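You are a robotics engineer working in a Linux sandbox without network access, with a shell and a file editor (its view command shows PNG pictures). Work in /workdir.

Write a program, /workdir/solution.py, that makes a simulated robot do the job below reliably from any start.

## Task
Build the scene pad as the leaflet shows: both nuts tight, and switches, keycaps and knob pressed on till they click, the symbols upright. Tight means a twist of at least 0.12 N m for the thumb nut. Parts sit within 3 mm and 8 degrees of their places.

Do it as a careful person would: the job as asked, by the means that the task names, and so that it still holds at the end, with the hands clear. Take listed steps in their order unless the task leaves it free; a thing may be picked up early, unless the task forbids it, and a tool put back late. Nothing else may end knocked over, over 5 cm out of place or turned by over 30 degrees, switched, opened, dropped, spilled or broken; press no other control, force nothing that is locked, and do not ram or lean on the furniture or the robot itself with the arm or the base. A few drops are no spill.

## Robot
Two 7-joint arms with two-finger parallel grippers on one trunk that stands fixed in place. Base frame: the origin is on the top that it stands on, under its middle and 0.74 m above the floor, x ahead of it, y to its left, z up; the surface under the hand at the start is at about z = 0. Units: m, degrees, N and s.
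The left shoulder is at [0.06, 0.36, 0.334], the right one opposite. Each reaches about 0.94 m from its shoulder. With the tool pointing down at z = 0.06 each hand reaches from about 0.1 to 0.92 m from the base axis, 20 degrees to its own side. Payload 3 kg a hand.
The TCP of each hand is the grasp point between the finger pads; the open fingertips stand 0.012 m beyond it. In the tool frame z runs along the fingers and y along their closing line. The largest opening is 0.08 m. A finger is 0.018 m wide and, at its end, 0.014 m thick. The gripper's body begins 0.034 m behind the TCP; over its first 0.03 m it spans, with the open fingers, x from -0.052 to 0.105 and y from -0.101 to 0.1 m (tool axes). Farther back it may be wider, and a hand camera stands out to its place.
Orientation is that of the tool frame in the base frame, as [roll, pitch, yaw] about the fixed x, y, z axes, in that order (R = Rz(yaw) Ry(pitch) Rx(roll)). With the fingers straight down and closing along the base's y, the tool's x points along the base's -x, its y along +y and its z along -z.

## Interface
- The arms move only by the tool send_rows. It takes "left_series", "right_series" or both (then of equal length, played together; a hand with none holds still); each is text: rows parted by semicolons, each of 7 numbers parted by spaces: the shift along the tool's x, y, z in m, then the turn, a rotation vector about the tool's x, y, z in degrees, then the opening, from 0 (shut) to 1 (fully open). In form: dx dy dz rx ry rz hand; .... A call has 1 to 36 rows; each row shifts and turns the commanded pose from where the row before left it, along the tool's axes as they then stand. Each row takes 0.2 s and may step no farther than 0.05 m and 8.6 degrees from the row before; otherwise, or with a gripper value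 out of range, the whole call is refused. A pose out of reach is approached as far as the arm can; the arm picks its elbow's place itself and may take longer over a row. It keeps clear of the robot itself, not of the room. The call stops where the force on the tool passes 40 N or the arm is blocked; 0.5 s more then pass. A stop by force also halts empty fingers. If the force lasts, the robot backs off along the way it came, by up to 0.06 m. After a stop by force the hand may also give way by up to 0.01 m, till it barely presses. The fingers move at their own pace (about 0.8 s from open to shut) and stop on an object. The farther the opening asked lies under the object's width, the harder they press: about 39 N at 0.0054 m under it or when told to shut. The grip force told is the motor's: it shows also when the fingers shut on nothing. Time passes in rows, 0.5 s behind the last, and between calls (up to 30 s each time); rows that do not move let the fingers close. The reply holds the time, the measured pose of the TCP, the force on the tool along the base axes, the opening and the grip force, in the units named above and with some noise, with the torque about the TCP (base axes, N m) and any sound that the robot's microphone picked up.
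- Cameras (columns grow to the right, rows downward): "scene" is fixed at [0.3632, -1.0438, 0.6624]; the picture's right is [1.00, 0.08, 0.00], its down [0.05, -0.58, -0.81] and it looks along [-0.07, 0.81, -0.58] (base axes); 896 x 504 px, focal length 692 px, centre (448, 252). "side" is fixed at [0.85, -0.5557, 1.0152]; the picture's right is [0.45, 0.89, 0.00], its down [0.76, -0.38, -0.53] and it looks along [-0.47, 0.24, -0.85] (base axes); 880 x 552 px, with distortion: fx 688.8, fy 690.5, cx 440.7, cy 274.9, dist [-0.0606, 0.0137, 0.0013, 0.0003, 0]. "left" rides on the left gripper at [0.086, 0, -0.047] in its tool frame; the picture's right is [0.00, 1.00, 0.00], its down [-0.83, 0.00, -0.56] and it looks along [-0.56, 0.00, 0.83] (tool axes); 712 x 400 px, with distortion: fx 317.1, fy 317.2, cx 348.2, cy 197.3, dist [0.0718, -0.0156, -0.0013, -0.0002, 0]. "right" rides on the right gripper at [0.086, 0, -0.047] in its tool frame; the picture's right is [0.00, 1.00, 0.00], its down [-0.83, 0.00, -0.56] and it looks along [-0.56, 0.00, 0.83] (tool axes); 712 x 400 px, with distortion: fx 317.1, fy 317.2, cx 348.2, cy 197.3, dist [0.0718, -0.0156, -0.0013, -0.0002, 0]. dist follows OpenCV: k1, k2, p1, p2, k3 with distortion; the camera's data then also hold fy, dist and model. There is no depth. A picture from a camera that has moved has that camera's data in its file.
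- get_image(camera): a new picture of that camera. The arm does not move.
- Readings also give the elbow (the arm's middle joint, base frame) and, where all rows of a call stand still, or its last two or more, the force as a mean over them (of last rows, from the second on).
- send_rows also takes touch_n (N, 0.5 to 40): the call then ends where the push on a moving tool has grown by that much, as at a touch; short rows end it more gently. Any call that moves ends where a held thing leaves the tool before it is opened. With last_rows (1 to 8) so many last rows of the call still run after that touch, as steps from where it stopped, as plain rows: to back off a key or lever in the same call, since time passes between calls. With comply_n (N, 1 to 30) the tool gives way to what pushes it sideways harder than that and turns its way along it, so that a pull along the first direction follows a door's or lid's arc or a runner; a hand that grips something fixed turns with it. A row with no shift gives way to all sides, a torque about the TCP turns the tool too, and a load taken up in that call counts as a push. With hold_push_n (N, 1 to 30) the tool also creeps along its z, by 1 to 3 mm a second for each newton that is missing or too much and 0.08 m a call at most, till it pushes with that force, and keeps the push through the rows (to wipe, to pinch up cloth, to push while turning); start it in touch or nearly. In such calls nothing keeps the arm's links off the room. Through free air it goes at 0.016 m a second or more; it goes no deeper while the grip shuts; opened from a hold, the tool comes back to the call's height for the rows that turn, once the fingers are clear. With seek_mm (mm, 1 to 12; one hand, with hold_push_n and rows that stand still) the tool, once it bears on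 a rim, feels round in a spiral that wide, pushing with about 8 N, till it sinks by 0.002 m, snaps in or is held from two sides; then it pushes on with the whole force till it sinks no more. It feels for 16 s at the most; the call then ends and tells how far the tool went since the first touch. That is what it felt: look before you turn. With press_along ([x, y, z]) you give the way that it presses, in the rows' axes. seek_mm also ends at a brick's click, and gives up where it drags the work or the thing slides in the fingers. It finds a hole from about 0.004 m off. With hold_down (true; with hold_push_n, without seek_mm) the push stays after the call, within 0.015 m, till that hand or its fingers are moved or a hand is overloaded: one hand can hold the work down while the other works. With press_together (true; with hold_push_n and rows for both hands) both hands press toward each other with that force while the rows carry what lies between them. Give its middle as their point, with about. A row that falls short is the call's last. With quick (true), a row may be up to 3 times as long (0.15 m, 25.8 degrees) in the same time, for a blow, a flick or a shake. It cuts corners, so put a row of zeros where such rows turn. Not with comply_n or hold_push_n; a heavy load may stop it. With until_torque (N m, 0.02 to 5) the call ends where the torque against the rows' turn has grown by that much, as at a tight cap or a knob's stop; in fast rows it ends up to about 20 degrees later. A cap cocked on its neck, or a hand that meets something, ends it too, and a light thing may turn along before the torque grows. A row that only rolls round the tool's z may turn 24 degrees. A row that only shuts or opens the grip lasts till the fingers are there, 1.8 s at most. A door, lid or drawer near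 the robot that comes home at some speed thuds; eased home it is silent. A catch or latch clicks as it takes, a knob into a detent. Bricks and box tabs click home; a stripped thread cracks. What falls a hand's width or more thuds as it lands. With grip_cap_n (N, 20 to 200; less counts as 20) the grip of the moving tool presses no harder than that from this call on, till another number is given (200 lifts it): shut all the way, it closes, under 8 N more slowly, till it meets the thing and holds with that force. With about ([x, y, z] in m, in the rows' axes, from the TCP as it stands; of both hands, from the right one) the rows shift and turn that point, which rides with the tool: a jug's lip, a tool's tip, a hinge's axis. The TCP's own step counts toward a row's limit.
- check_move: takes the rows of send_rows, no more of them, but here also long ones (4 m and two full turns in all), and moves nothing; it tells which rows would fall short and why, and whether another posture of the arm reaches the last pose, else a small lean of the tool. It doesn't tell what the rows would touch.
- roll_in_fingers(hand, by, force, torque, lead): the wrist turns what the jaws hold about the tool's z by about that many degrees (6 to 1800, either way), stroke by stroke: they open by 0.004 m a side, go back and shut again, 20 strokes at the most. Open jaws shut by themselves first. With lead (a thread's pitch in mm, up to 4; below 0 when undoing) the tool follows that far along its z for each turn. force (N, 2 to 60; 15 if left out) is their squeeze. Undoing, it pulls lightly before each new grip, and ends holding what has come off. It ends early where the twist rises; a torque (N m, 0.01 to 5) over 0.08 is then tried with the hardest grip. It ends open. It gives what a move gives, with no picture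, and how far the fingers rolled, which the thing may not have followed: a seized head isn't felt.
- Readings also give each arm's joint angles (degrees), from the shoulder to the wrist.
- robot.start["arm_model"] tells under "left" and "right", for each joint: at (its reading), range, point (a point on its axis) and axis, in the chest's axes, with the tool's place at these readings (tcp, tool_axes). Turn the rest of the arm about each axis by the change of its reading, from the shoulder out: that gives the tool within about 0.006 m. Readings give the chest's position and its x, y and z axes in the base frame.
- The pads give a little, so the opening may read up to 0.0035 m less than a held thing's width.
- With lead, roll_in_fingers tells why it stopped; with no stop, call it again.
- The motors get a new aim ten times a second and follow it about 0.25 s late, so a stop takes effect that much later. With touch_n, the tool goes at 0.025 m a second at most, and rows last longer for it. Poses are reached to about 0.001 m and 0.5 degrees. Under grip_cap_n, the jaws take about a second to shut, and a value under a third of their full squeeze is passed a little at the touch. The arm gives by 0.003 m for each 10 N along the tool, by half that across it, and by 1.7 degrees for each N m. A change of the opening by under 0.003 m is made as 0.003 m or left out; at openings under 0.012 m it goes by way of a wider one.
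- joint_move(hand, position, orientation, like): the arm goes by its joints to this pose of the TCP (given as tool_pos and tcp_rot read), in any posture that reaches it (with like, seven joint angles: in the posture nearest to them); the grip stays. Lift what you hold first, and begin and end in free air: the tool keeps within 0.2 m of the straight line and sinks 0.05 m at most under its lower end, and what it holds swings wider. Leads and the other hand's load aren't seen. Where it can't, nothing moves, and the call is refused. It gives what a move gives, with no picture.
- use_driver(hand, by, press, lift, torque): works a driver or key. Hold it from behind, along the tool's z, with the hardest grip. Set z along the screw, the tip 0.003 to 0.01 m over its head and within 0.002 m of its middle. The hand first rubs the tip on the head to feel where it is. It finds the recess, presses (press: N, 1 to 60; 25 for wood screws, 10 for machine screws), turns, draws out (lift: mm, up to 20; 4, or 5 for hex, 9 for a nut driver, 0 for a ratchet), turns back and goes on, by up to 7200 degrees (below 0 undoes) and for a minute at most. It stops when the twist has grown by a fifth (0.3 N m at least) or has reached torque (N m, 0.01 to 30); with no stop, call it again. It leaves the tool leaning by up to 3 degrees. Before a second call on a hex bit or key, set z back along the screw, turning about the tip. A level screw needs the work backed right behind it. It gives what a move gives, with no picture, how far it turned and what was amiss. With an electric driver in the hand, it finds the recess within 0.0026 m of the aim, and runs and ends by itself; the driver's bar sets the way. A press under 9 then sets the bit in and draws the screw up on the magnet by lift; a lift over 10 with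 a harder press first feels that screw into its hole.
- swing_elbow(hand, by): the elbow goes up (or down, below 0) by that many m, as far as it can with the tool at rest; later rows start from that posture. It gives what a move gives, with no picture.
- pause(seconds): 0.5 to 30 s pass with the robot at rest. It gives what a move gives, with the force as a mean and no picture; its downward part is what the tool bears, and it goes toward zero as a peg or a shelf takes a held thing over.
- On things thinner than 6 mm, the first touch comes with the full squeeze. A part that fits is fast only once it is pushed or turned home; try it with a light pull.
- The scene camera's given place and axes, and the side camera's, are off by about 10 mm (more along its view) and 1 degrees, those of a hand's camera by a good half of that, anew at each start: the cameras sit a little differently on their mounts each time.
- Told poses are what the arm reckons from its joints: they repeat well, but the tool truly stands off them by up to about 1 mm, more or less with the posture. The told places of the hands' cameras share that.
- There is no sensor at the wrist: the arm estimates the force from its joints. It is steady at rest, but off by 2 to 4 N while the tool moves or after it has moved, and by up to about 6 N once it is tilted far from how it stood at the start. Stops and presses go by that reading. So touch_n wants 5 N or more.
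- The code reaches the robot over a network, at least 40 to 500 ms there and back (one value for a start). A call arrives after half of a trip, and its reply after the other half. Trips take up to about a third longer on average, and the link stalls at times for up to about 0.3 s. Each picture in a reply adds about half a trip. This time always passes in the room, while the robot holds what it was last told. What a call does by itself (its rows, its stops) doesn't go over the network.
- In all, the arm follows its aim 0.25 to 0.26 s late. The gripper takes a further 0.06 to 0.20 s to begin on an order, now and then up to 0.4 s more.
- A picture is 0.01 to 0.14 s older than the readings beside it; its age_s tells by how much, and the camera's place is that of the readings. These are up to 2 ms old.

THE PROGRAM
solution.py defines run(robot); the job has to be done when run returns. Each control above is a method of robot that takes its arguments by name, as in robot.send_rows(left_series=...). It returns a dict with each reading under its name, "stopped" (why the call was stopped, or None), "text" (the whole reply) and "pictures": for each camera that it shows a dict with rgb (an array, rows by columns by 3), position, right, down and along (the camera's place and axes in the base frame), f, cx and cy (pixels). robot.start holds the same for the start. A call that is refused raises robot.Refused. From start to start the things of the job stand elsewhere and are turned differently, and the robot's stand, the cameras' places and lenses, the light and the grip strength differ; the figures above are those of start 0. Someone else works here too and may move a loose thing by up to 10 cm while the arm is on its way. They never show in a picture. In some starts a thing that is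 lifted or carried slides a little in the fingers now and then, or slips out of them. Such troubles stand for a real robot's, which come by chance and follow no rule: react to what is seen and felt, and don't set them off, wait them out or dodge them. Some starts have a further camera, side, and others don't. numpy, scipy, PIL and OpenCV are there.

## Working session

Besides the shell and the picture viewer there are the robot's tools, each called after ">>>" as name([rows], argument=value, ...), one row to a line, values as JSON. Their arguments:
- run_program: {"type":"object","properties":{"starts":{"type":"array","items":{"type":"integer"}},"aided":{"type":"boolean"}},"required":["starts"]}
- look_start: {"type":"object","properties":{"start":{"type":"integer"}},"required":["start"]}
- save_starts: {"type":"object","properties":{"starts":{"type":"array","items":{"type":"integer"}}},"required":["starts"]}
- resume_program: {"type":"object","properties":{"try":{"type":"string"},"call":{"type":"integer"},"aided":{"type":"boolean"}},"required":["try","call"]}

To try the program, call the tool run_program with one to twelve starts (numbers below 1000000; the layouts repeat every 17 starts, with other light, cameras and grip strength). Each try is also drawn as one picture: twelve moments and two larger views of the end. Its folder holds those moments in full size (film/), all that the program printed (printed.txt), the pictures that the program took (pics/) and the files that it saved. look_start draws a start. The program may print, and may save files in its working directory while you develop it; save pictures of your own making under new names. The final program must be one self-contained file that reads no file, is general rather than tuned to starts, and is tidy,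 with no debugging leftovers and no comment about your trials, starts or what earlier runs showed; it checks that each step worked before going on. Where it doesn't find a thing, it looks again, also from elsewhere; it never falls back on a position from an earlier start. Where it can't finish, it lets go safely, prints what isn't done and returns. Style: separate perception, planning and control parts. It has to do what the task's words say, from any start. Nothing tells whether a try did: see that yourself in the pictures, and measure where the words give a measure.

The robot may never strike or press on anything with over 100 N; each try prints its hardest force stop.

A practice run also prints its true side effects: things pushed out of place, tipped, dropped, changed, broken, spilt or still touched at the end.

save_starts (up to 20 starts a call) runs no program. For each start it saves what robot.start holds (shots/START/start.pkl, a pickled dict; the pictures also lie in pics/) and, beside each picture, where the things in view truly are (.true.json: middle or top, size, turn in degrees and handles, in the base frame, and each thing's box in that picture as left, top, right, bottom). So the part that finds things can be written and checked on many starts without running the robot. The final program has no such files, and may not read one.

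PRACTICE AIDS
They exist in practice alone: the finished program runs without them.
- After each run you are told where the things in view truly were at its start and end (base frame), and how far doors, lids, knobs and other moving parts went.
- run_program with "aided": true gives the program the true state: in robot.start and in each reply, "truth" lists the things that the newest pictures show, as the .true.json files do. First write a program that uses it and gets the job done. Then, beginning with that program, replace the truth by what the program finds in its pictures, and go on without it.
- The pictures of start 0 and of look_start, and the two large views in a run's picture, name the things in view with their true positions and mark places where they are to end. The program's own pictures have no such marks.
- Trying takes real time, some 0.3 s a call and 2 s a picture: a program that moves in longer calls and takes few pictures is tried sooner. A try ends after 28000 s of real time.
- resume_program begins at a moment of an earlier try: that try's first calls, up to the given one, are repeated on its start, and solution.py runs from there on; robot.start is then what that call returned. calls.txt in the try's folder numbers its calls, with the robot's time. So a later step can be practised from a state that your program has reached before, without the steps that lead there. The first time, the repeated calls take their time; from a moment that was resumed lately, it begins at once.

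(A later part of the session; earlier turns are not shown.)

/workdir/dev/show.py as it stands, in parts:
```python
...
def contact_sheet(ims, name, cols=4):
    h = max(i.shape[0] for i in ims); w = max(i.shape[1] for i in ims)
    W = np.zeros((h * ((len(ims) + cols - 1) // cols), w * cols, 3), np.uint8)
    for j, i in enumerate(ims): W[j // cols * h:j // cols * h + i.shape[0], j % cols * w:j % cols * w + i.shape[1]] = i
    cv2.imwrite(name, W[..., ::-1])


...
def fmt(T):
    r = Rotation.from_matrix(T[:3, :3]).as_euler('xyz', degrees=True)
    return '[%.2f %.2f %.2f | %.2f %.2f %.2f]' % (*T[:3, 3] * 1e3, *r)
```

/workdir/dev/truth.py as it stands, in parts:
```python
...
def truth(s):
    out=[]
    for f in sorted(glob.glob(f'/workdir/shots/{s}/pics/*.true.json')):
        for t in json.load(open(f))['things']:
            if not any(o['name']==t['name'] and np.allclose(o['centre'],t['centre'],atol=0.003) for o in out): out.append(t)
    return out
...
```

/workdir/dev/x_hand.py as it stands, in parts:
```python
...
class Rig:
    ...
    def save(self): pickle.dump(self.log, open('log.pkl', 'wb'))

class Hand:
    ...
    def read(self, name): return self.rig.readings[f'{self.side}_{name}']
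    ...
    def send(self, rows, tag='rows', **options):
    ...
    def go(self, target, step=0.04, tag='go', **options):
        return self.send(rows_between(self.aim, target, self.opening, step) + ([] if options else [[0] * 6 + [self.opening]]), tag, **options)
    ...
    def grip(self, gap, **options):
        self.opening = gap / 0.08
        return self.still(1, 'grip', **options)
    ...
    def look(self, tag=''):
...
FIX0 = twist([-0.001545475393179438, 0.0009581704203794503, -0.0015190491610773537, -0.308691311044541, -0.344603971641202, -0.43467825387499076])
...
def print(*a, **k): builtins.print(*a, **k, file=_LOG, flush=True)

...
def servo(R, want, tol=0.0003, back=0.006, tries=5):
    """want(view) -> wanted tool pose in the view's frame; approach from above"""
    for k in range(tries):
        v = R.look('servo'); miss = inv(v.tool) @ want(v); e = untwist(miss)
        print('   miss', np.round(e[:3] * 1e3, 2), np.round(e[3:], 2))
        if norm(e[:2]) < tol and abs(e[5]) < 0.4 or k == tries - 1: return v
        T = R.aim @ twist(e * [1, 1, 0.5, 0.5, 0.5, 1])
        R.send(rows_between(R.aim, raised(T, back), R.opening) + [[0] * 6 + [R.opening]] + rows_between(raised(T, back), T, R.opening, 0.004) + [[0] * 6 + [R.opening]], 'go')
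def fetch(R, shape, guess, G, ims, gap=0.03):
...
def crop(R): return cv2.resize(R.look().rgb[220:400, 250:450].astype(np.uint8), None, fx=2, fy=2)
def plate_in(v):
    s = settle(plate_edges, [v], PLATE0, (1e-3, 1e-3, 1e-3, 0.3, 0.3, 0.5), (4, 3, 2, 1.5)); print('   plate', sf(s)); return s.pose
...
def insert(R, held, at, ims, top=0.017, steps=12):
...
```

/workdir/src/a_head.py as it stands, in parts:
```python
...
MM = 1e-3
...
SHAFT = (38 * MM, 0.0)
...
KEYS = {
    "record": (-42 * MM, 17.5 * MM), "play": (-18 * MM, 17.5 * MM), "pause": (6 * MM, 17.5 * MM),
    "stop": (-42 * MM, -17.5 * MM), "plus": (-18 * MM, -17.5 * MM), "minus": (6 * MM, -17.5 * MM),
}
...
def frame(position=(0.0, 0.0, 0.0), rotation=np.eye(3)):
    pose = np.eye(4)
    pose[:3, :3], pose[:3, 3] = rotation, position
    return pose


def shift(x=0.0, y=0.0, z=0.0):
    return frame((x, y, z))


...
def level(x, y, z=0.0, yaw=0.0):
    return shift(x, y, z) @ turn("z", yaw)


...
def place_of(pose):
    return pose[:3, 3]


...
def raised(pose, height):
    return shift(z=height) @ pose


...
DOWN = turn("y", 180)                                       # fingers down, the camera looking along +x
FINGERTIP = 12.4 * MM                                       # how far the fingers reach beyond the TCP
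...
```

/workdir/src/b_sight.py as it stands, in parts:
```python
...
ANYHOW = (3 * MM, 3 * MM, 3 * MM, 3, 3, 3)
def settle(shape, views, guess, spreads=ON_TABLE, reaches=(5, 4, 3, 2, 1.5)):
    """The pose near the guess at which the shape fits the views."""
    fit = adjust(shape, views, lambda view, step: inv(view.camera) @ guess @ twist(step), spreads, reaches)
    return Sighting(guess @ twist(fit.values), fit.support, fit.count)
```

```bash
cd /workdir; cat src/d_kin.py dev/x_hand.py dev/show.py dev/lib.py dev/truth.py build.py
```

```text
# ======================================================================================================
# Planning: the arms' kinematics and the room around them
# ======================================================================================================

def beads(start, end, radius, count):
    return [(*point, radius) for point in np.linspace(start, end, count)]


SHOULDER = np.array([0.06, -0.36, 0.334])                   # of the right arm; the left is its mirror image
UPPER_ARM, FOREARM = np.array([0.0825, 0, 0.316]), np.array([-0.0825, 0, 0.384])
WRIST_OFFSET, WRIST_TO_TCP = 0.088, 0.207
MIRROR = np.diag([1.0, -1, 1, 1])

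# Balls (x, y, z, radius) that fill each link, in the frame of the joint that moves it.
LINK_BALLS = [np.array(balls) for balls in (
    beads((0, 0, -0.19), (0, 0, -0.13), 0.056, 3) + beads((0, -0.02, -0.09), (0, -0.07, 0), 0.057, 3),
    beads((0, 0, 0), (0, 0.07, 0), 0.057, 3) + beads((0, 0.03, 0.07), (0, 0, 0.18), 0.057, 3),
    beads((0, 0, 0.22), (0.0825, 0.055, 0.316), 0.056, 4),
    beads((0, 0, 0), (0, -0.055, 0), 0.055, 2) + beads((-0.04, -0.03, 0.05), (-0.0825, 0, 0.11), 0.056, 2),
    beads((0, 0, -0.24), (0, 0.015, -0.19), 0.055, 2) + beads((0, 0.055, -0.15), (0, 0.09, -0.06), 0.032, 4)
    + [(0, 0.08, 0, 0.05), (0, 0.045, 0, 0.05)],
    [(0, 0, 0, 0.048), (-0.044, 0, -0.005, 0.045)] + beads((-0.088, 0, -0.035), (-0.088, 0, 0.03), 0.046, 3),
)]
HAND_BALLS = np.array(
    beads((0, -0.08, -0.055), (0, 0.08, -0.055), 0.025, 7) + beads((0, -0.075, -0.08), (0, 0.075, -0.08), 0.028, 6)
    + beads((0, -0.075, -0.125), (0, 0.075, -0.125), 0.022, 2) + beads((0, 0, -0.115), (0, 0, -0.15), 0.045, 2)
    + beads((-0.036, 0, -0.055), (-0.036, 0, -0.07), 0.02, 2) + [(0.06, 0, -0.08, 0.012), (0.092, 0, -0.062, 0.022)]
    + beads((0, -0.025, -0.022), (0, 0.025, -0.022), 0.014, 3) + beads((0, -0.018, 0), (0, 0.018, 0), 0.012, 3))
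FOOT_BALLS = np.array(
    beads((0, 0, 0.02), (0, 0, 0.1), 0.066, 3) + beads((-0.05, 0, 0.05), (-0.09, 0, 0.045), 0.07, 2)
    + beads((0, -0.075, 0), (-0.135, -0.05, 0), 0.02, 6) + beads((0, 0.075, 0), (-0.135, 0.05, 0), 0.02, 6)
) + [*SHOULDER[:2], 0, 0]
MAST_BALLS = np.array(
    beads((0, 0, 0.005), (0, 0, 0.04), 0.052, 2) + beads((0.04, 0, 0.085), (-0.11, 0, 0.085), 0.032, 6)
    + beads((-0.005, 0, 0.11), (-0.17, 0, 0.85), 0.027, 22))


class Chain:
    """Forward and closed-form inverse kinematics of one arm, for many postures at once."""

    def __init__(self, side, ranges):
        self.mirror = MIRROR if side == "left" else np.eye(4)
        self.low, self.high = np.array(ranges, float).T
        self.foot = FOOT_BALLS * np.diag(self.mirror)
        self.radii = np.concatenate([balls[:, 3] for balls in LINK_BALLS + [HAND_BALLS]])
        self.link = np.concatenate([[k] * len(balls) for k, balls in enumerate(LINK_BALLS + [HAND_BALLS])])

    def _links(self, q):
        steps = (frame(SHOULDER) @ turn("z", q[..., 0]), turn("y", q[..., 1]), turn("z", q[..., 2]),
                 frame(UPPER_ARM) @ turn("y", q[..., 3]), frame(FOREARM) @ turn("z", q[..., 4]),
                 turn("y", q[..., 5]), shift(-WRIST_OFFSET, 0, WRIST_TO_TCP) @ turn("z", q[..., 6]))
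        return list(itertools.accumulate(steps, np.matmul))

    def tool(self, q):
        return self.mirror @ self._links(np.asarray(q, float))[-1] @ self.mirror

    def balls(self, q):
        """Middles of the links' balls: postures x balls x 3."""
        links = self._links(np.atleast_2d(q))
        middles = [balls[:, :3] @ link[:, :3, :3].transpose(0, 2, 1) + link[:, None, :3, 3]
                   for link, balls in zip(links, LINK_BALLS + [HAND_BALLS])]
        return np.concatenate(middles, 1) * np.diag(self.mirror)[:3]

    def slack(self, q):
        """Degrees to the nearest end of any joint's range."""
        return np.minimum(q - self.low, self.high - q).min(-1)

    def postures(self, pose, step=4.0):
        """All postures that reach the pose, sampled along the last joint."""
        q7 = np.tile(np.arange(self.low[6], self.high[6], step), 4)
        wrist_way, shoulder_way = np.repeat([[1, 1, -1, -1], [1, -1, 1, -1]], len(q7) // 4, axis=1)
        wrist = self.mirror @ pose @ self.mirror @ turn("z", -q7) @ shift(WRIST_OFFSET, 0, -WRIST_TO_TCP)
        back = np.einsum("nji,nj->ni", wrist[:, :3, :3], SHOULDER - wrist[:, :3, 3])
        upper, fore = norm(UPPER_ARM), norm(FOREARM)
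        with np.errstate(invalid="ignore"):
            bend = np.arccos(((back ** 2).sum(1) - upper ** 2 - fore ** 2) / (2 * upper * fore))
            q4 = np.degrees(bend + np.arccos(UPPER_ARM @ FOREARM / (upper * fore)))
            wanted = -FOREARM - turn("y", -q4)[:, :3, :3] @ UPPER_ARM
            swing = np.arccos(wanted[:, 2] / np.hypot(back[:, 0], back[:, 2]))
        q6 = np.degrees(wrist_way * swing - np.arctan2(back[:, 0], back[:, 2]))
        seen = np.einsum("nij,nj->ni", turn("y", q6)[:, :3, :3], back)
        q5 = np.degrees(np.arctan2(0, wanted[:, 0]) - np.arctan2(seen[:, 1], seen[:, 0]))
        r = wrist @ turn("y", -q6) @ turn("z", -q5) @ turn("y", -q4)
        q1 = np.degrees(np.arctan2(shoulder_way * r[:, 1, 2], shoulder_way * r[:, 0, 2]))
        q2 = np.degrees(shoulder_way * np.arccos(np.clip(r[:, 2, 2], -1, 1)))
        q3 = np.degrees(np.arctan2(shoulder_way * r[:, 2, 1], -shoulder_way * r[:, 2, 0]))
        q = np.c_[wrap(q1), q2, wrap(q3), q4, wrap(q5), wrap(q6 - 90) + 90, q7]
        return q[self.slack(q) > 0]

    def follow(self, q, pose):
        """The posture that small joint steps reach from q when the tool is led to the pose."""
        q = np.array(q, float)
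        for _ in range(25):
            tools = self.tool(q + np.r_[np.zeros((1, 7)), 0.01 * np.eye(7)])
            misses = inv(tools) @ pose
            misses = np.c_[misses[:, :3, 3] / 0.004, Rotation.from_matrix(misses[:, :3, :3]).as_rotvec(degrees=True)]
            if norm(misses[0]) < 0.02:
                return q
            slope = (misses[0] - misses[1:]).T / 0.01
            step = slope.T @ np.linalg.solve(slope @ slope.T + 1e-3 * np.eye(6), misses[0])
            q += step * min(1.0, 8 / np.abs(step).max())
        return None

import pickle
np.set_printoptions(precision=3, suppress=True, linewidth=170)

def rows_between(start, end, opening, step=0.04, swing=7.0):
    gap = untwist(inv(start) @ end)
    count = int(max(1, np.ceil(norm(gap[:3]) / step - 1e-6), np.ceil(norm(gap[3:]) / swing - 1e-6)))
    poses = [start @ twist(gap * k / count) for k in range(count + 1)]
    return [[*untwist(inv(a) @ b), opening] for a, b in zip(poses, poses[1:])]

class Rig:
    def __init__(self, robot):
        self.robot, self.readings = robot, robot.start
        self.log = []
        self.left, self.right = Hand(self, 'left'), Hand(self, 'right')
    def call(self, name, **arguments):
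        reply = getattr(self.robot, name)(**arguments)
        if 'time_s' in reply: self.readings = reply
        return reply
    def save(self): pickle.dump(self.log, open('log.pkl', 'wb'))

class Hand:
    def __init__(self, rig, side):
        self.rig, self.side = rig, side
        self.aim = self.pose
        self.opening = 1.0 if self.read('finger_force') < 5 and self.read('finger_gap') > 0.075 else (0.0 if self.read('finger_force') > 5 else self.read('finger_gap') / 0.08)
        self.fix = np.eye(4)
        self.mount = None
        self.chain = Chain(side, [[-164, 164], [-99, 99], [-164, 164], [6, 174], [-164, 164], [-33, 179], [-209, 119]])
    def read(self, name): return self.rig.readings[f'{self.side}_{name}']
    @property
    def q(self): return np.array(self.read('joint angles'))
    @property
    def pose(self): return frame(self.read('tool_pos'), Rotation.from_euler('xyz', self.read('tcp_rot'), degrees=True).as_matrix())
    def report(self, tag, r):
        known = ('time_s', 'stopped', 'text', 'pictures', 'chest position', 'chest axes', 'head pan, tilt', 'truth', 'taken')
        extra = {k: v for k, v in r.items() if k not in known and not k.startswith(('left_', 'right_'))}
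        lines = [l for l in r['text'].split('\n') if not l.startswith(('left_', 'right_', 'time_s', 'chest', 'head', 'stops so', 'right joints allow', 'left joints allow'))]
        e = untwist(inv(self.aim) @ self.pose)
        print(f"{r['time_s']:.1f} {self.side[0]} {tag} {fmt(self.pose)} off {np.round(e[:3]*1e3,1).tolist()} F {self.read('force')} Mz {self.read('moment')[2]} gap {self.read('finger_gap')*1e3:.1f} grip {self.read('finger_force')}", ' / '.join(l[:330] for l in lines).replace("; the commanded pose now lies on the row's line, as far along as the tool got", ''))
    def send(self, rows, tag='rows', **options):
        for i in range(0, len(rows), 36):
            text = '; '.join(' '.join('%.6f' % v for v in row) for row in rows[i:i + 36])
            r = self.rig.call('send_rows', **{self.side + '_series': text}, **options)
            for row in rows[i:i + 36]: self.aim = self.aim @ twist(row)
            if tag != 'go' or options or r['stopped']: self.report(tag, r)
            if r['stopped'] or 'hold_push_n' in options or np.abs(untwist(inv(self.aim) @ self.pose)[:3]).max() > 0.015:
                self.aim = self.pose
                break
        return r
    def go(self, target, step=0.04, tag='go', **options):
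        return self.send(rows_between(self.aim, target, self.opening, step) + ([] if options else [[0] * 6 + [self.opening]]), tag, **options)
    def still(self, n=1, tag='still', **options):
        return self.send([[0] * 6 + [self.opening]] * n, tag, **options)
    def grip(self, gap, **options):
        self.opening = gap / 0.08
        return self.still(1, 'grip', **options)
    def jump(self, target):
        qs = self.chain.postures(target, 2)
        cost = np.abs(qs - self.q).sum(1) * 0.1 + np.abs(qs[:, 2]) + 3 * np.maximum(0, 15 - self.chain.slack(qs))
        q = qs[np.argmin(cost)]
        r = self.rig.call('joint_move', hand=self.side, position=place_of(target).tolist(), orientation=Rotation.from_matrix(target[:3, :3]).as_euler('xyz', degrees=True).tolist(), like=q.tolist())
        self.aim = target
        self.report('jump %s' % self.q, r)
    def look(self, tag=''):
        pic = self.rig.call('get_image', camera=self.side)['pictures'][self.side]
        v = View(pic, self.fix, self.pose)
        v.tool = v.told @ inv(MOUNT)
        g = self.read('finger_gap') / 2
        self.rig.log.append(dict(tag=tag, hand=self.side, pic=pic, tool=v.tool, gap=2 * g, fix=self.fix, q=self.q))
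        hide_fingers(v, 2 * g)
        return v

def hide_fingers(v, gap):
    g = gap / 2
    for s in (1, -1):
        pts = [(x, s * (g + y), z) for x in (-0.0095, 0.0095) for y, z in ((0, FINGERTIP), (0.0145, FINGERTIP), (0.0, -0.035), (0.028, -0.03))]
        v.hide(apply(v.tool, pts))

MOUNT = frame((0.086, 0, -0.047), Rotation.from_euler('xyz', (-34.2, 0, 90), degrees=True).as_matrix())
def looking(point, yaw, lean, distance):
    """tool pose from which the camera looks at the point"""
    return level(*point, yaw) @ DOWN @ turn('y', 34.2 - lean) @ frame(rotation=MOUNT[:3, :3]) @ shift(z=-distance) @ inv(MOUNT)

def calibrate(hand, guess, yaws):
    views = []
    for k, (yaw, lean, d) in enumerate(yaws):
        T = looking(apply(guess, (0, 0, 0.01)), yaw, lean, d)
        hand.jump(T) if k == 0 else hand.go(T)
        views.append(hand.look('cal'))
    f = adjust(base_edges, views, lambda v, x: inv(v.told @ twist(x[:6])) @ guess @ twist(x[6:]), [6e-3] * 3 + [.6] * 3 + [10e-3, 10e-3, 1e-3, .05, .05, 3], [30, 25, 20, 15, 10, 8, 5, 3, 2, 2])
    hand.fix = twist(f.values[:6])
    base = guess @ twist(f.values[6:])
    print('fix', f.values[:6].tolist(), 'base', fmt(base), f.support, f.count)
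    return base

FIX0 = twist([-0.001545475393179438, 0.0009581704203794503, -0.0015190491610773537, -0.308691311044541, -0.344603971641202, -0.43467825387499076])
BASE0 = level(0.29996, -0.19430, -0.0002, -45.46)
def sf(s): return fmt(s.pose) + ' %.2f/%d' % s[1:]

def exact(R, target, tol=0.00025, back=0.008, tries=5):
    R.go(raised(target, back)); 
    for k in range(tries):
        R.go(raised(R.aim, -back), 0.004)
        miss = inv(R.pose) @ target; e = untwist(miss)
        print('   miss', np.round(e[:3] * 1e3, 2), np.round(e[3:], 2))
        if norm(e[:2]) < tol and abs(e[5]) < 0.12: break
        if k < tries - 1: R.go(raised(R.aim @ miss, back))
import builtins
_LOG = open('log.txt', 'w')
def print(*a, **k): builtins.print(*a, **k, file=_LOG, flush=True)

PLATE0 = level(0.29925, -0.1942, 0.0155, -45.12)
PAD0 = PLATE0 @ shift(z=-0.0156)
def servo(R, want, tol=0.0003, back=0.006, tries=5):
    """want(view) -> wanted tool pose in the view's frame; approach from above"""
    for k in range(tries):
        v = R.look('servo'); miss = inv(v.tool) @ want(v); e = untwist(miss)
        print('   miss', np.round(e[:3] * 1e3, 2), np.round(e[3:], 2))
        if norm(e[:2]) < tol and abs(e[5]) < 0.4 or k == tries - 1: return v
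        T = R.aim @ twist(e * [1, 1, 0.5, 0.5, 0.5, 1])
        R.send(rows_between(R.aim, raised(T, back), R.opening) + [[0] * 6 + [R.opening]] + rows_between(raised(T, back), T, R.opening, 0.004) + [[0] * 6 + [R.opening]], 'go')
def fetch(R, shape, guess, G, ims, gap=0.03):
    R.opening = gap / 0.08
    R.go(raised(R.aim, max(0, 0.07 - R.aim[2, 3])))
    T = raised(guess @ G, 0.03)
    R.go(T @ turn('z', 90) if abs(wrap(yaw_of(T @ turn('z', 90)) - 180)) < abs(wrap(yaw_of(T @ turn('z', -90)) - 180)) else T @ turn('z', -90)); a = R.look('part')
    R.go(T); b = R.look('part')
    s = settle(shape, [a, b], guess, (3e-3, 3e-3, 2e-3, 0.1, 0.1, 5), (8, 5, 4, 3, 2, 1.5)); print('part', sf(s))
    for v in (a, b): print('   alone', sf(settle(shape, [v], s.pose, (3e-3, 3e-3, 3e-3, 0.1, 0.1, 5)))); ims.append(overlay(v, s.pose, shape, 4))
    R.go(raised(s.pose @ G, 0.01))
    servo(R, lambda v: raised(s.pose @ G, 0.01))
    R.go(raised(R.aim, -0.01), 0.004)
    R.grip(0); v = R.look('held'); held = inv(v.tool) @ s.pose; print('expected', fmt(held))
    h = settle(shape, [v], s.pose, (1e-3, 1e-3, 1e-3, 0.1, 0.1, 3)); print('held', fmt(inv(v.tool) @ h.pose), h[1:])
    R.go(raised(R.aim, 0.06), 0.02); v = R.look('held')
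    h = settle(shape, [v], v.tool @ held, (1e-3, 1e-3, 1e-3, 0.1, 0.1, 3)); print('held', fmt(inv(v.tool) @ h.pose), h[1:])
    ims.append(overlay(v, h.pose, shape, 4))
    held[1, 3] = (inv(v.tool) @ h.pose)[1, 3]
    return held
def crop(R): return cv2.resize(R.look().rgb[220:400, 250:450].astype(np.uint8), None, fx=2, fy=2)
def plate_in(v):
    s = settle(plate_edges, [v], PLATE0, (1e-3, 1e-3, 1e-3, 0.3, 0.3, 0.5), (4, 3, 2, 1.5)); print('   plate', sf(s)); return s.pose
def truth(R, *names):
    r = R.rig.call('get_image', camera=R.side)
    print('      truth', [(t['name'], t['centre'], t['yaw'], t['tilt'], {k: v for k, v in t.items() if k not in ('name', 'centre', 'yaw', 'tilt', 'size', 'box', 'foot_top_z')}) for t in r.get('truth', []) if any(n in t['name'] for n in names) and norm(np.array(t['centre'][:2]) - place_of(PLATE0)[:2]) < 0.085])
def insert(R, held, at, ims, top=0.017, steps=12):
    global PLATE0
    R.go(raised(PLATE0 @ at @ inv(held), 0.035)); R.go(raised(PLATE0 @ at @ inv(held), top), 0.005)
    v = servo(R, lambda v: raised(plate_in(v) @ at @ inv(held), top), tol=0.0004); ims.append(crop(R))
    def z(): print('      part at', fmt(inv(PLATE0 @ at) @ R.pose @ held))
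    R.go(raised(R.aim, -top - 0.002), 0.001, touch_n=5); z(); ims.append(crop(R))
    for k in range(steps):
        r = R.send([[0, 0, 0.001, 0, 0, 0, 0]] + [[0] * 7] * 2, 'push')
        if 'click' in r['text']: break
    z(); ims.append(crop(R))


def overlay(v, pose, shape, scale=4, pad=15, box=None):
    T = inv(v.camera) @ pose
    e = moved(T, shape(place_of(inv(T))))
    shown, uv, n = in_picture(v, e)
    h, w = v.rgb.shape[:2]
    if not len(uv): return v.rgb.astype(np.uint8)
    a = np.clip(uv.min(0) - pad, 0, [w - 2, h - 2]).astype(int); b = np.clip(uv.max(0) + pad, 2, [w, h]).astype(int)
    if box: a, b = np.array(box[:2]), np.array(box[2:])
    im = cv2.resize(v.rgb[a[1]:b[1], a[0]:b[0]], None, fx=scale, fy=scale, interpolation=cv2.INTER_CUBIC).clip(0, 255).astype(np.uint8)
    off, g = trace(v, uv, n, e.hue[shown], 1.5)
    for p, o, s in zip((uv - a + 0.5) * scale - 0.5, off, g):
        cv2.circle(im, tuple(np.round(p).astype(int)), 1, (0, 255, 255) if s > FAINT and abs(o) < 0.6 else (255, 0, 255), -1)
    return im


def contact_sheet(ims, name, cols=4):
    h = max(i.shape[0] for i in ims); w = max(i.shape[1] for i in ims)
    W = np.zeros((h * ((len(ims) + cols - 1) // cols), w * cols, 3), np.uint8)
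    for j, i in enumerate(ims): W[j // cols * h:j // cols * h + i.shape[0], j % cols * w:j % cols * w + i.shape[1]] = i
    cv2.imwrite(name, W[..., ::-1])


def rectified(v, T, x0, x1, y0, y1, res, step):
    X, Y = np.meshgrid(np.arange(x0, x1, res), np.arange(y1, y0, -res))
    im = v.sample(v.project(apply(T, np.stack([X, Y, 0 * X], -1)))).astype(np.uint8)
    if step:
        o = im.copy()
        for x in np.arange(np.ceil(x0 / step) * step, x1, step):
            u = int(round((x - x0) / res)); cv2.line(o, (u, 0), (u, im.shape[0]), (0, 255, 255), 1); cv2.putText(im, '%d' % round(x * 1e3), (u + 1, 10), 0, 0.33, (255, 255, 0))
        for y in np.arange(np.ceil(y0 / step) * step, y1, step):
            u = int(round((y1 - y) / res)); cv2.line(o, (0, u), (im.shape[1], u), (0, 255, 255), 1); cv2.putText(im, '%d' % round(y * 1e3), (1, u - 1), 0, 0.33, (255, 255, 0))
        im = cv2.addWeighted(im, 0.75, o, 0.25, 0)
    return im


def fmt(T):
    r = Rotation.from_matrix(T[:3, :3]).as_euler('xyz', degrees=True)
    return '[%.2f %.2f %.2f | %.2f %.2f %.2f]' % (*T[:3, 3] * 1e3, *r)
"""exec's the source modules into one namespace for offline work"""
import glob, pickle, sys, time
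for _f in sorted(glob.glob('/workdir/src/*.py')) + ['/workdir/dev/show.py']:
    exec(compile(open(_f).read(), _f, 'exec'))
np.set_printoptions(precision=3, suppress=True, linewidth=170)
import json,glob,numpy as np
def truth(s):
    out=[]
    for f in sorted(glob.glob(f'/workdir/shots/{s}/pics/*.true.json')):
        for t in json.load(open(f))['things']:
            if not any(o['name']==t['name'] and np.allclose(o['centre'],t['centre'],atol=0.003) for o in out): out.append(t)
    return out
if __name__=='__main__':
    for s in range(17):
        T=truth(s)
        print(s,' | '.join('%s %.3f %.3f z%.0f %d t%d'%(t['name'].split()[-1],*t['centre'][:2],t['centre'][2]*1e3,t['yaw'],t['tilt']) for t in T if t['name'] in('scene pad base','scene pad board','switch plate','leaflet','parts rest')), len(T))
import glob, sys
files = sorted(glob.glob('/workdir/src/*.py')) + ['/workdir/dev/' + a for a in sys.argv[1:]]
text = ''.join(open(f).read() for f in files)
compile(text, 'solution.py', 'exec')
open('/workdir/solution.py', 'w').write(text)
print(len(text.splitlines()), 'lines')
```

```bash
cd /workdir; cat dev/x6.py; echo ------; cat dev/x7.py; echo ------; cat dev/x8.py; python - <<'E'
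import sys; sys.path.insert(0,'dev')
from truth import *
for t in truth(0): print(t['name'], t['centre'], t['yaw'], t['tilt'], t['size'], {k:v for k,v in t.items() if k not in ('name','centre','yaw','tilt','size','box')})
E
```

```text
def run(robot):
    global PLATE0
    rig = Rig(robot); R = rig.right; R.fix = FIX0; ims = []
    home = R.aim @ turn('z', -40)
    def trial(tq, g):
        R.opening = 0.026 / 0.08
        R.grip(0.026); R.go(home @ turn('z', -10)); R.go(home)
        if g == 0: R.grip(0)
        a = yaw_of(R.pose)
        r = R.send([[0, 0, 0, 0, 0, 3, R.opening]] * 12, 'go', until_torque=tq)
        print('UNTIL', tq, g, 'turned %.1f' % wrap(a - yaw_of(R.pose)), bool(r['stopped']))
    for tq in (0.03, 0.05, 0.08, 0.11): trial(tq, 0.026)
    for tq in (0.2, 0.24, 0.28, 0.32, 0.4): trial(tq, 0)
    R.grip(0.026); R.go(raised(home, 0.006)); R.grip(0)
    for k in range(7):
        R.send([[0, 0, 0.0015, 0, 0, 0, 0]] + [[0] * 7] * 3, 'push')
    ims.append(crop(R))
    R.grip(0.026); R.go(raised(home, 0.01)); R.go(home); R.still(5); R.grip(0)
    for k in range(6):
        R.send([[0, 0, -0.001, 0, 0, 0, 0]] + [[0] * 7] * 5, 'lift'); print('    mean', R.read('mean force'))
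    truth(R, 'nut', 'plate')
------

def run(robot):
    global PLATE0
    rig = Rig(robot); R = rig.right; R.fix = FIX0; ims = []
    PLATE0 = level(0.2957, -0.1932, 0.0155, -46.4)
    R.go(raised(R.aim, 0.05))
    R.go(level(0.3, -0.25, 0.08, -46) @ DOWN)
    PLATE0 = settle(plate_edges, [R.look()], PLATE0, ANYHOW, (10, 6, 4, 3, 2)).pose; print(fmt(PLATE0))
    G = shift(z=FINGERTIP + 6.5 * MM) @ DOWN
    held = fetch(R, switch_edges, level(0.317, -0.329, 0, -54), G, ims)
    held = frame(place_of(held), inv(G)[:3, :3]); print(fmt(held))
    insert(R, held, shift(*KEYS['stop'], 0), ims)
    R.grip(0.022); R.go(raised(R.aim, 0.03), 0.01); ims.append(crop(R)); truth(R, 'switch')
    G = shift(z=FINGERTIP + 3 * MM) @ DOWN
    held = fetch(R, partial(cap_edges, 'pause'), level(0.492, -0.407, 0, -6), G, ims)
    held = frame(place_of(held), inv(G)[:3, :3]); print(fmt(held))
    insert(R, held, shift(*KEYS['stop'], 0.0115), ims, 0.012, 14)
    R.grip(0.024); R.go(raised(R.aim, 0.03), 0.01); ims.append(crop(R)); truth(R, 'switch', 'cap')
    contact_sheet(ims, 'x.png', 5)
    rig.save()
------

def run(robot):
    rig = Rig(robot); R = rig.right; R.fix = FIX0; ims = []
    R.go(raised(R.aim, 0.05))
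    def trials(shape, guess, cases):
        R.opening = 0.03 / 0.08
        R.go(raised(R.aim, max(0, 0.07 - R.aim[2, 3])))
        R.go(guess @ shift(z=0.045) @ DOWN); s = settle(shape, [R.look()], guess, reaches=(8, 5, 3, 2))
        R.go(s.pose @ shift(z=0.02) @ DOWN)
        R.go(raised(R.aim, -0.012), 0.001, touch_n=5); z0 = R.pose[2, 3]; print('table', z0)
        for h, cap in cases:
            R.go(raised(R.aim, 0.02)); s = settle(shape, [R.look()], s.pose, reaches=(8, 5, 3, 2)); 
            R.go(level(*place_of(s.pose)[:2], z0 + h * MM, yaw_of(s.pose)) @ DOWN, 0.005)
            a = R.pose[2, 3]
            R.opening = 0; R.still(6, 'go', grip_cap_n=cap) if 0 else R.send([[0] * 7] * 7, 'grip', grip_cap_n=cap)
            b = R.pose[2, 3]; g0 = R.read('finger_gap'); f = R.read('force')[2]
            R.go(raised(R.aim, 0.004), 0.002); g1 = R.read('finger_gap'); rig.call('pause', seconds=5); g2 = R.read('finger_gap')
            print('CASE tip %.1f cap %d: rose %.1f F %.1f gaps' % ((a - z0) * 1e3, cap, (b - a) * 1e3, f), g0, g1, g2, R.read('finger_force'))
            ims.append(crop(R))
            R.go(raised(R.aim, -0.0035), 0.002); R.grip(0.03)
    trials(partial(cap_edges, 'pause'), level(0.492, -0.407, 0, -6), [(0.2, 200), (0.2, 20), (1.2, 200), (1.2, 20), (2.2, 200), (2.2, 20), (3.2, 20)])
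    trials(switch_edges, level(0.317, -0.329, 0, -54), [(1, 200), (3, 200), (4, 200), (4, 20), (5, 20), (6.5, 20)])
    contact_sheet(ims, 'x.png', 5)
    rig.save()
scene pad board [0.399, -0.084, 0.012] -39.0 4 [0.16, 0.058, 0.026] {'foot_top_z': [-0.003, 0.027]}
switch plate [0.204, 0.007, 0.015] -23.0 0 [0.16, 0.058, 0.005] {'foot_top_z': [0.012, 0.017]}
thumb nut [0.428, -0.256, 0.006] 136.0 0 [0.018, 0.018, 0.011] {'foot_top_z': [0.0, 0.011]}
thumb nut [0.505, -0.188, 0.006] 92.0 0 [0.018, 0.018, 0.011] {'foot_top_z': [0.0, 0.011]}
key switch [0.317, -0.329, 0.008] -54.0 0 [0.016, 0.016, 0.015] {'foot_top_z': [0.0, 0.015]}
key switch [0.395, -0.42, 0.008] 49.0 0 [0.016, 0.016, 0.015] {'foot_top_z': [0.0, 0.015]}
key switch [0.464, -0.313, 0.008] 138.0 0 [0.016, 0.016, 0.015] {'foot_top_z': [0.0, 0.015]}
key switch [0.433, -0.211, 0.008] -68.0 0 [0.016, 0.016, 0.015] {'foot_top_z': [0.0, 0.015]}
key switch [0.258, -0.416, 0.008] 111.0 0 [0.016, 0.016, 0.015] {'foot_top_z': [0.0, 0.015]}
key switch [0.223, -0.282, 0.008] 42.0 0 [0.016, 0.016, 0.015] {'foot_top_z': [0.0, 0.015]}
record keycap [0.217, -0.465, 0.005] -7.0 0 [0.018, 0.018, 0.01] {'foot_top_z': [0.0, 0.01]}
play keycap [0.55, -0.365, 0.005] 21.0 0 [0.018, 0.018, 0.01] {'foot_top_z': [0.0, 0.01]}
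pause keycap [0.492, -0.407, 0.005] -6.0 0 [0.018, 0.018, 0.01] {'foot_top_z': [0.0, 0.01]}
stop keycap [0.399, -0.285, 0.005] 77.0 0 [0.018, 0.018, 0.01] {'foot_top_z': [0.0, 0.01]}
plus keycap [0.347, -0.402, 0.005] 143.0 0 [0.018, 0.018, 0.01] {'foot_top_z': [0.0, 0.01]}
minus keycap [0.555, -0.211, 0.005] 10.0 0 [0.018, 0.018, 0.01] {'foot_top_z': [0.0, 0.01]}
```

View /workdir/start0/pics/000_side.png

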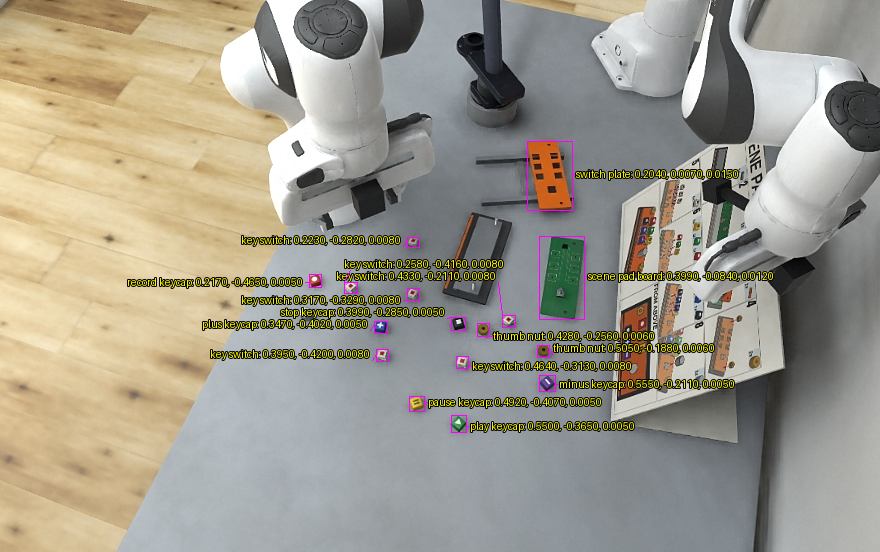

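```bash
cd /workdir; cat > dev/x9.py <<'E'

def top_press(R, at, z, ims, n=14):
    R.go(raised(R.aim, 0.025), 0.01); R.grip(0)
    T = PLATE0 @ at @ shift(z=z + FINGERTIP) @ DOWN
    R.go(raised(T, 0.008), 0.01); ims.append(crop(R))
    R.go(raised(T, -0.001), 0.001, touch_n=5)
    def zz(): print('      tip at', fmt(inv(T) @ R.pose))
    zz()
    for k in range(n):
        r = R.send([[0, 0, 0.001, 0, 0, 0, 0]] + [[0] * 7] * 2, 'push'); zz()
        if 'heard' in r['text'] or r['stopped']: break
    print({k: v for k, v in r.items() if not k.startswith(('left_', 'right_')) and k not in ('text', 'truth')})
    R.go(raised(T, 0.02), 0.01); ims.append(crop(R))

def light_insert(R, held, at, ims, top, depth):
    R.go(raised(PLATE0 @ at @ inv(held), 0.035)); R.go(raised(PLATE0 @ at @ inv(held), top), 0.005)
    v = servo(R, lambda v: raised(plate_in(v) @ at @ inv(held), top), tol=0.0004, tries=3); ims.append(crop(R))
    def z(): print('      part at', fmt(inv(PLATE0 @ at) @ R.pose @ held))
    R.go(raised(R.aim, -top - 0.002), 0.001, touch_n=5); z(); ims.append(crop(R))
    for k in range(depth):
        r = R.send([[0, 0, 0.001, 0, 0, 0, 0]] + [[0] * 7] * 2, 'push'); z()
        if 'heard' in r['text'] or r['stopped']: break
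    R.go(raised(R.aim, max(0, R.read('force')[2] - 3) / 3500), 0.002, tag='unload'); z()

def run(robot):
    global PLATE0
    rig = Rig(robot); R = rig.right; R.fix = FIX0; ims = []
    PLATE0 = level(0.2957, -0.1932, 0.0155, -46.4)
    R.go(raised(R.aim, 0.05))
    R.go(level(0.3, -0.25, 0.08, -46) @ DOWN)
    PLATE0 = settle(plate_edges, [R.look()], PLATE0, ANYHOW, (10, 6, 4, 3, 2)).pose; print(fmt(PLATE0))
    G = shift(z=FINGERTIP + 3 * MM) @ DOWN
    held = fetch(R, switch_edges, level(0.395, -0.420, 0, -41), G, ims)
    held = frame(place_of(held), inv(G)[:3, :3]); print(fmt(held))
    at = shift(*KEYS['pause'], 0)
    light_insert(R, held, at, ims, 0.012, 2)
    R.grip(0.021); ims.append(crop(R))
    top_press(R, at, 0.015, ims); truth(R, 'switch')
    G = shift(z=FINGERTIP + 1 * MM) @ DOWN
    held = fetch(R, partial(cap_edges, 'pause'), level(0.492, -0.407, 0, -6), G, ims)
    held = frame(place_of(held), inv(G)[:3, :3]); print(fmt(held))
    light_insert(R, held, at @ shift(z=0.0115), ims, 0.009, 8)
    R.grip(0.023); truth(R, 'switch', 'cap')
    top_press(R, at, 0.0215, ims, 9); truth(R, 'switch', 'cap')
    G = shift(z=FINGERTIP + 4 * MM) @ DOWN
    held = fetch(R, knob_edges, level(0.272, -0.502, 0, -46), G, ims, 0.034)
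    held = frame(place_of(held), inv(G)[:3, :3]); print(fmt(held))
    light_insert(R, held, shift(*SHAFT, 0.0114), ims, 0.015, 10)
    R.grip(0.028); truth(R, 'knob')
    top_press(R, shift(*SHAFT, 0), 0.0274, ims, 9); truth(R, 'knob')
    contact_sheet(ims, 'x.png', 6)
    rig.save()
E
python build.py show.py x_hand.py x9.py
```

```text
722 lines
```

>>> resume_program(try="runs/016_start0", call=184, aided=true)

```text
start 0: the program ran to its end; ended at 642 s after 165 calls; force stops 0; side effects: none; picture: runs/020_start0/film.png
truly, at the start (base frame, m): scene pad board middle [0.399, -0.084, 0.012], turned -39.0 degrees; switch plate middle [0.204, 0.007, 0.015], turned -23.0 degrees; thumb nut middle [0.428, -0.256, 0.006], turned 136.0 degrees; thumb nut middle [0.505, -0.188, 0.006], turned 92.0 degrees; key switch middle [0.317, -0.329, 0.008], turned -54.0 degrees; key switch middle [0.395, -0.42, 0.008], turned 49.0 degrees; key switch middle [0.464, -0.313, 0.008], turned 138.0 degrees; key switch middle [0.433, -0.211, 0.008], turned -68.0 degrees; key switch middle [0.258, -0.416, 0.008], turned 111.0 degrees; key switch middle [0.223, -0.282, 0.008], turned 42.0 degrees; record keycap middle [0.217, -0.465, 0.005], turned -7.0 degrees; play keycap middle [0.55, -0.365, 0.005], turned 21.0 degrees; pause keycap middle [0.492, -0.407, 0.005], turned -6.0 degrees; stop keycap middle [0.399, -0.285, 0.005], turned 77.0 degrees; plus keycap middle [0.347, -0.402, 0.005], turned 143.0 degrees; minus keycap middle [0.555, -0.211, 0.005], turned 10.0 degrees
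truly, at the end (base frame, m): scene pad board middle [0.295, -0.19, 0.024], turned -46.0 degrees; switch plate middle [0.294, -0.19, 0.018], turned -46.0 degrees; thumb nut middle [0.428, -0.256, 0.006], turned 136.0 degrees; thumb nut middle [0.351, -0.233, 0.026], turned 38.0 degrees; key switch middle [0.317, -0.329, 0.008], turned -54.0 degrees; key switch middle [0.31, -0.183, 0.023], turned 44.0 degrees; key switch middle [0.464, -0.313, 0.008], turned 138.0 degrees; key switch middle [0.433, -0.211, 0.008], turned -68.0 degrees; key switch middle [0.258, -0.416, 0.008], turned 111.0 degrees; key switch middle [0.223, -0.282, 0.008], turned 42.0 degrees; record keycap middle [0.217, -0.465, 0.005], turned -7.0 degrees; play keycap middle [0.55, -0.365, 0.005], turned 21.0 degrees; pause keycap middle [0.31, -0.183, 0.032], turned -47.0 degrees; stop keycap middle [0.399, -0.285, 0.005], turned 77.0 degrees; plus keycap middle [0.347, -0.402, 0.005], turned 143.0 degrees; minus keycap middle [0.555, -0.211, 0.005], turned 10.0 degrees
```

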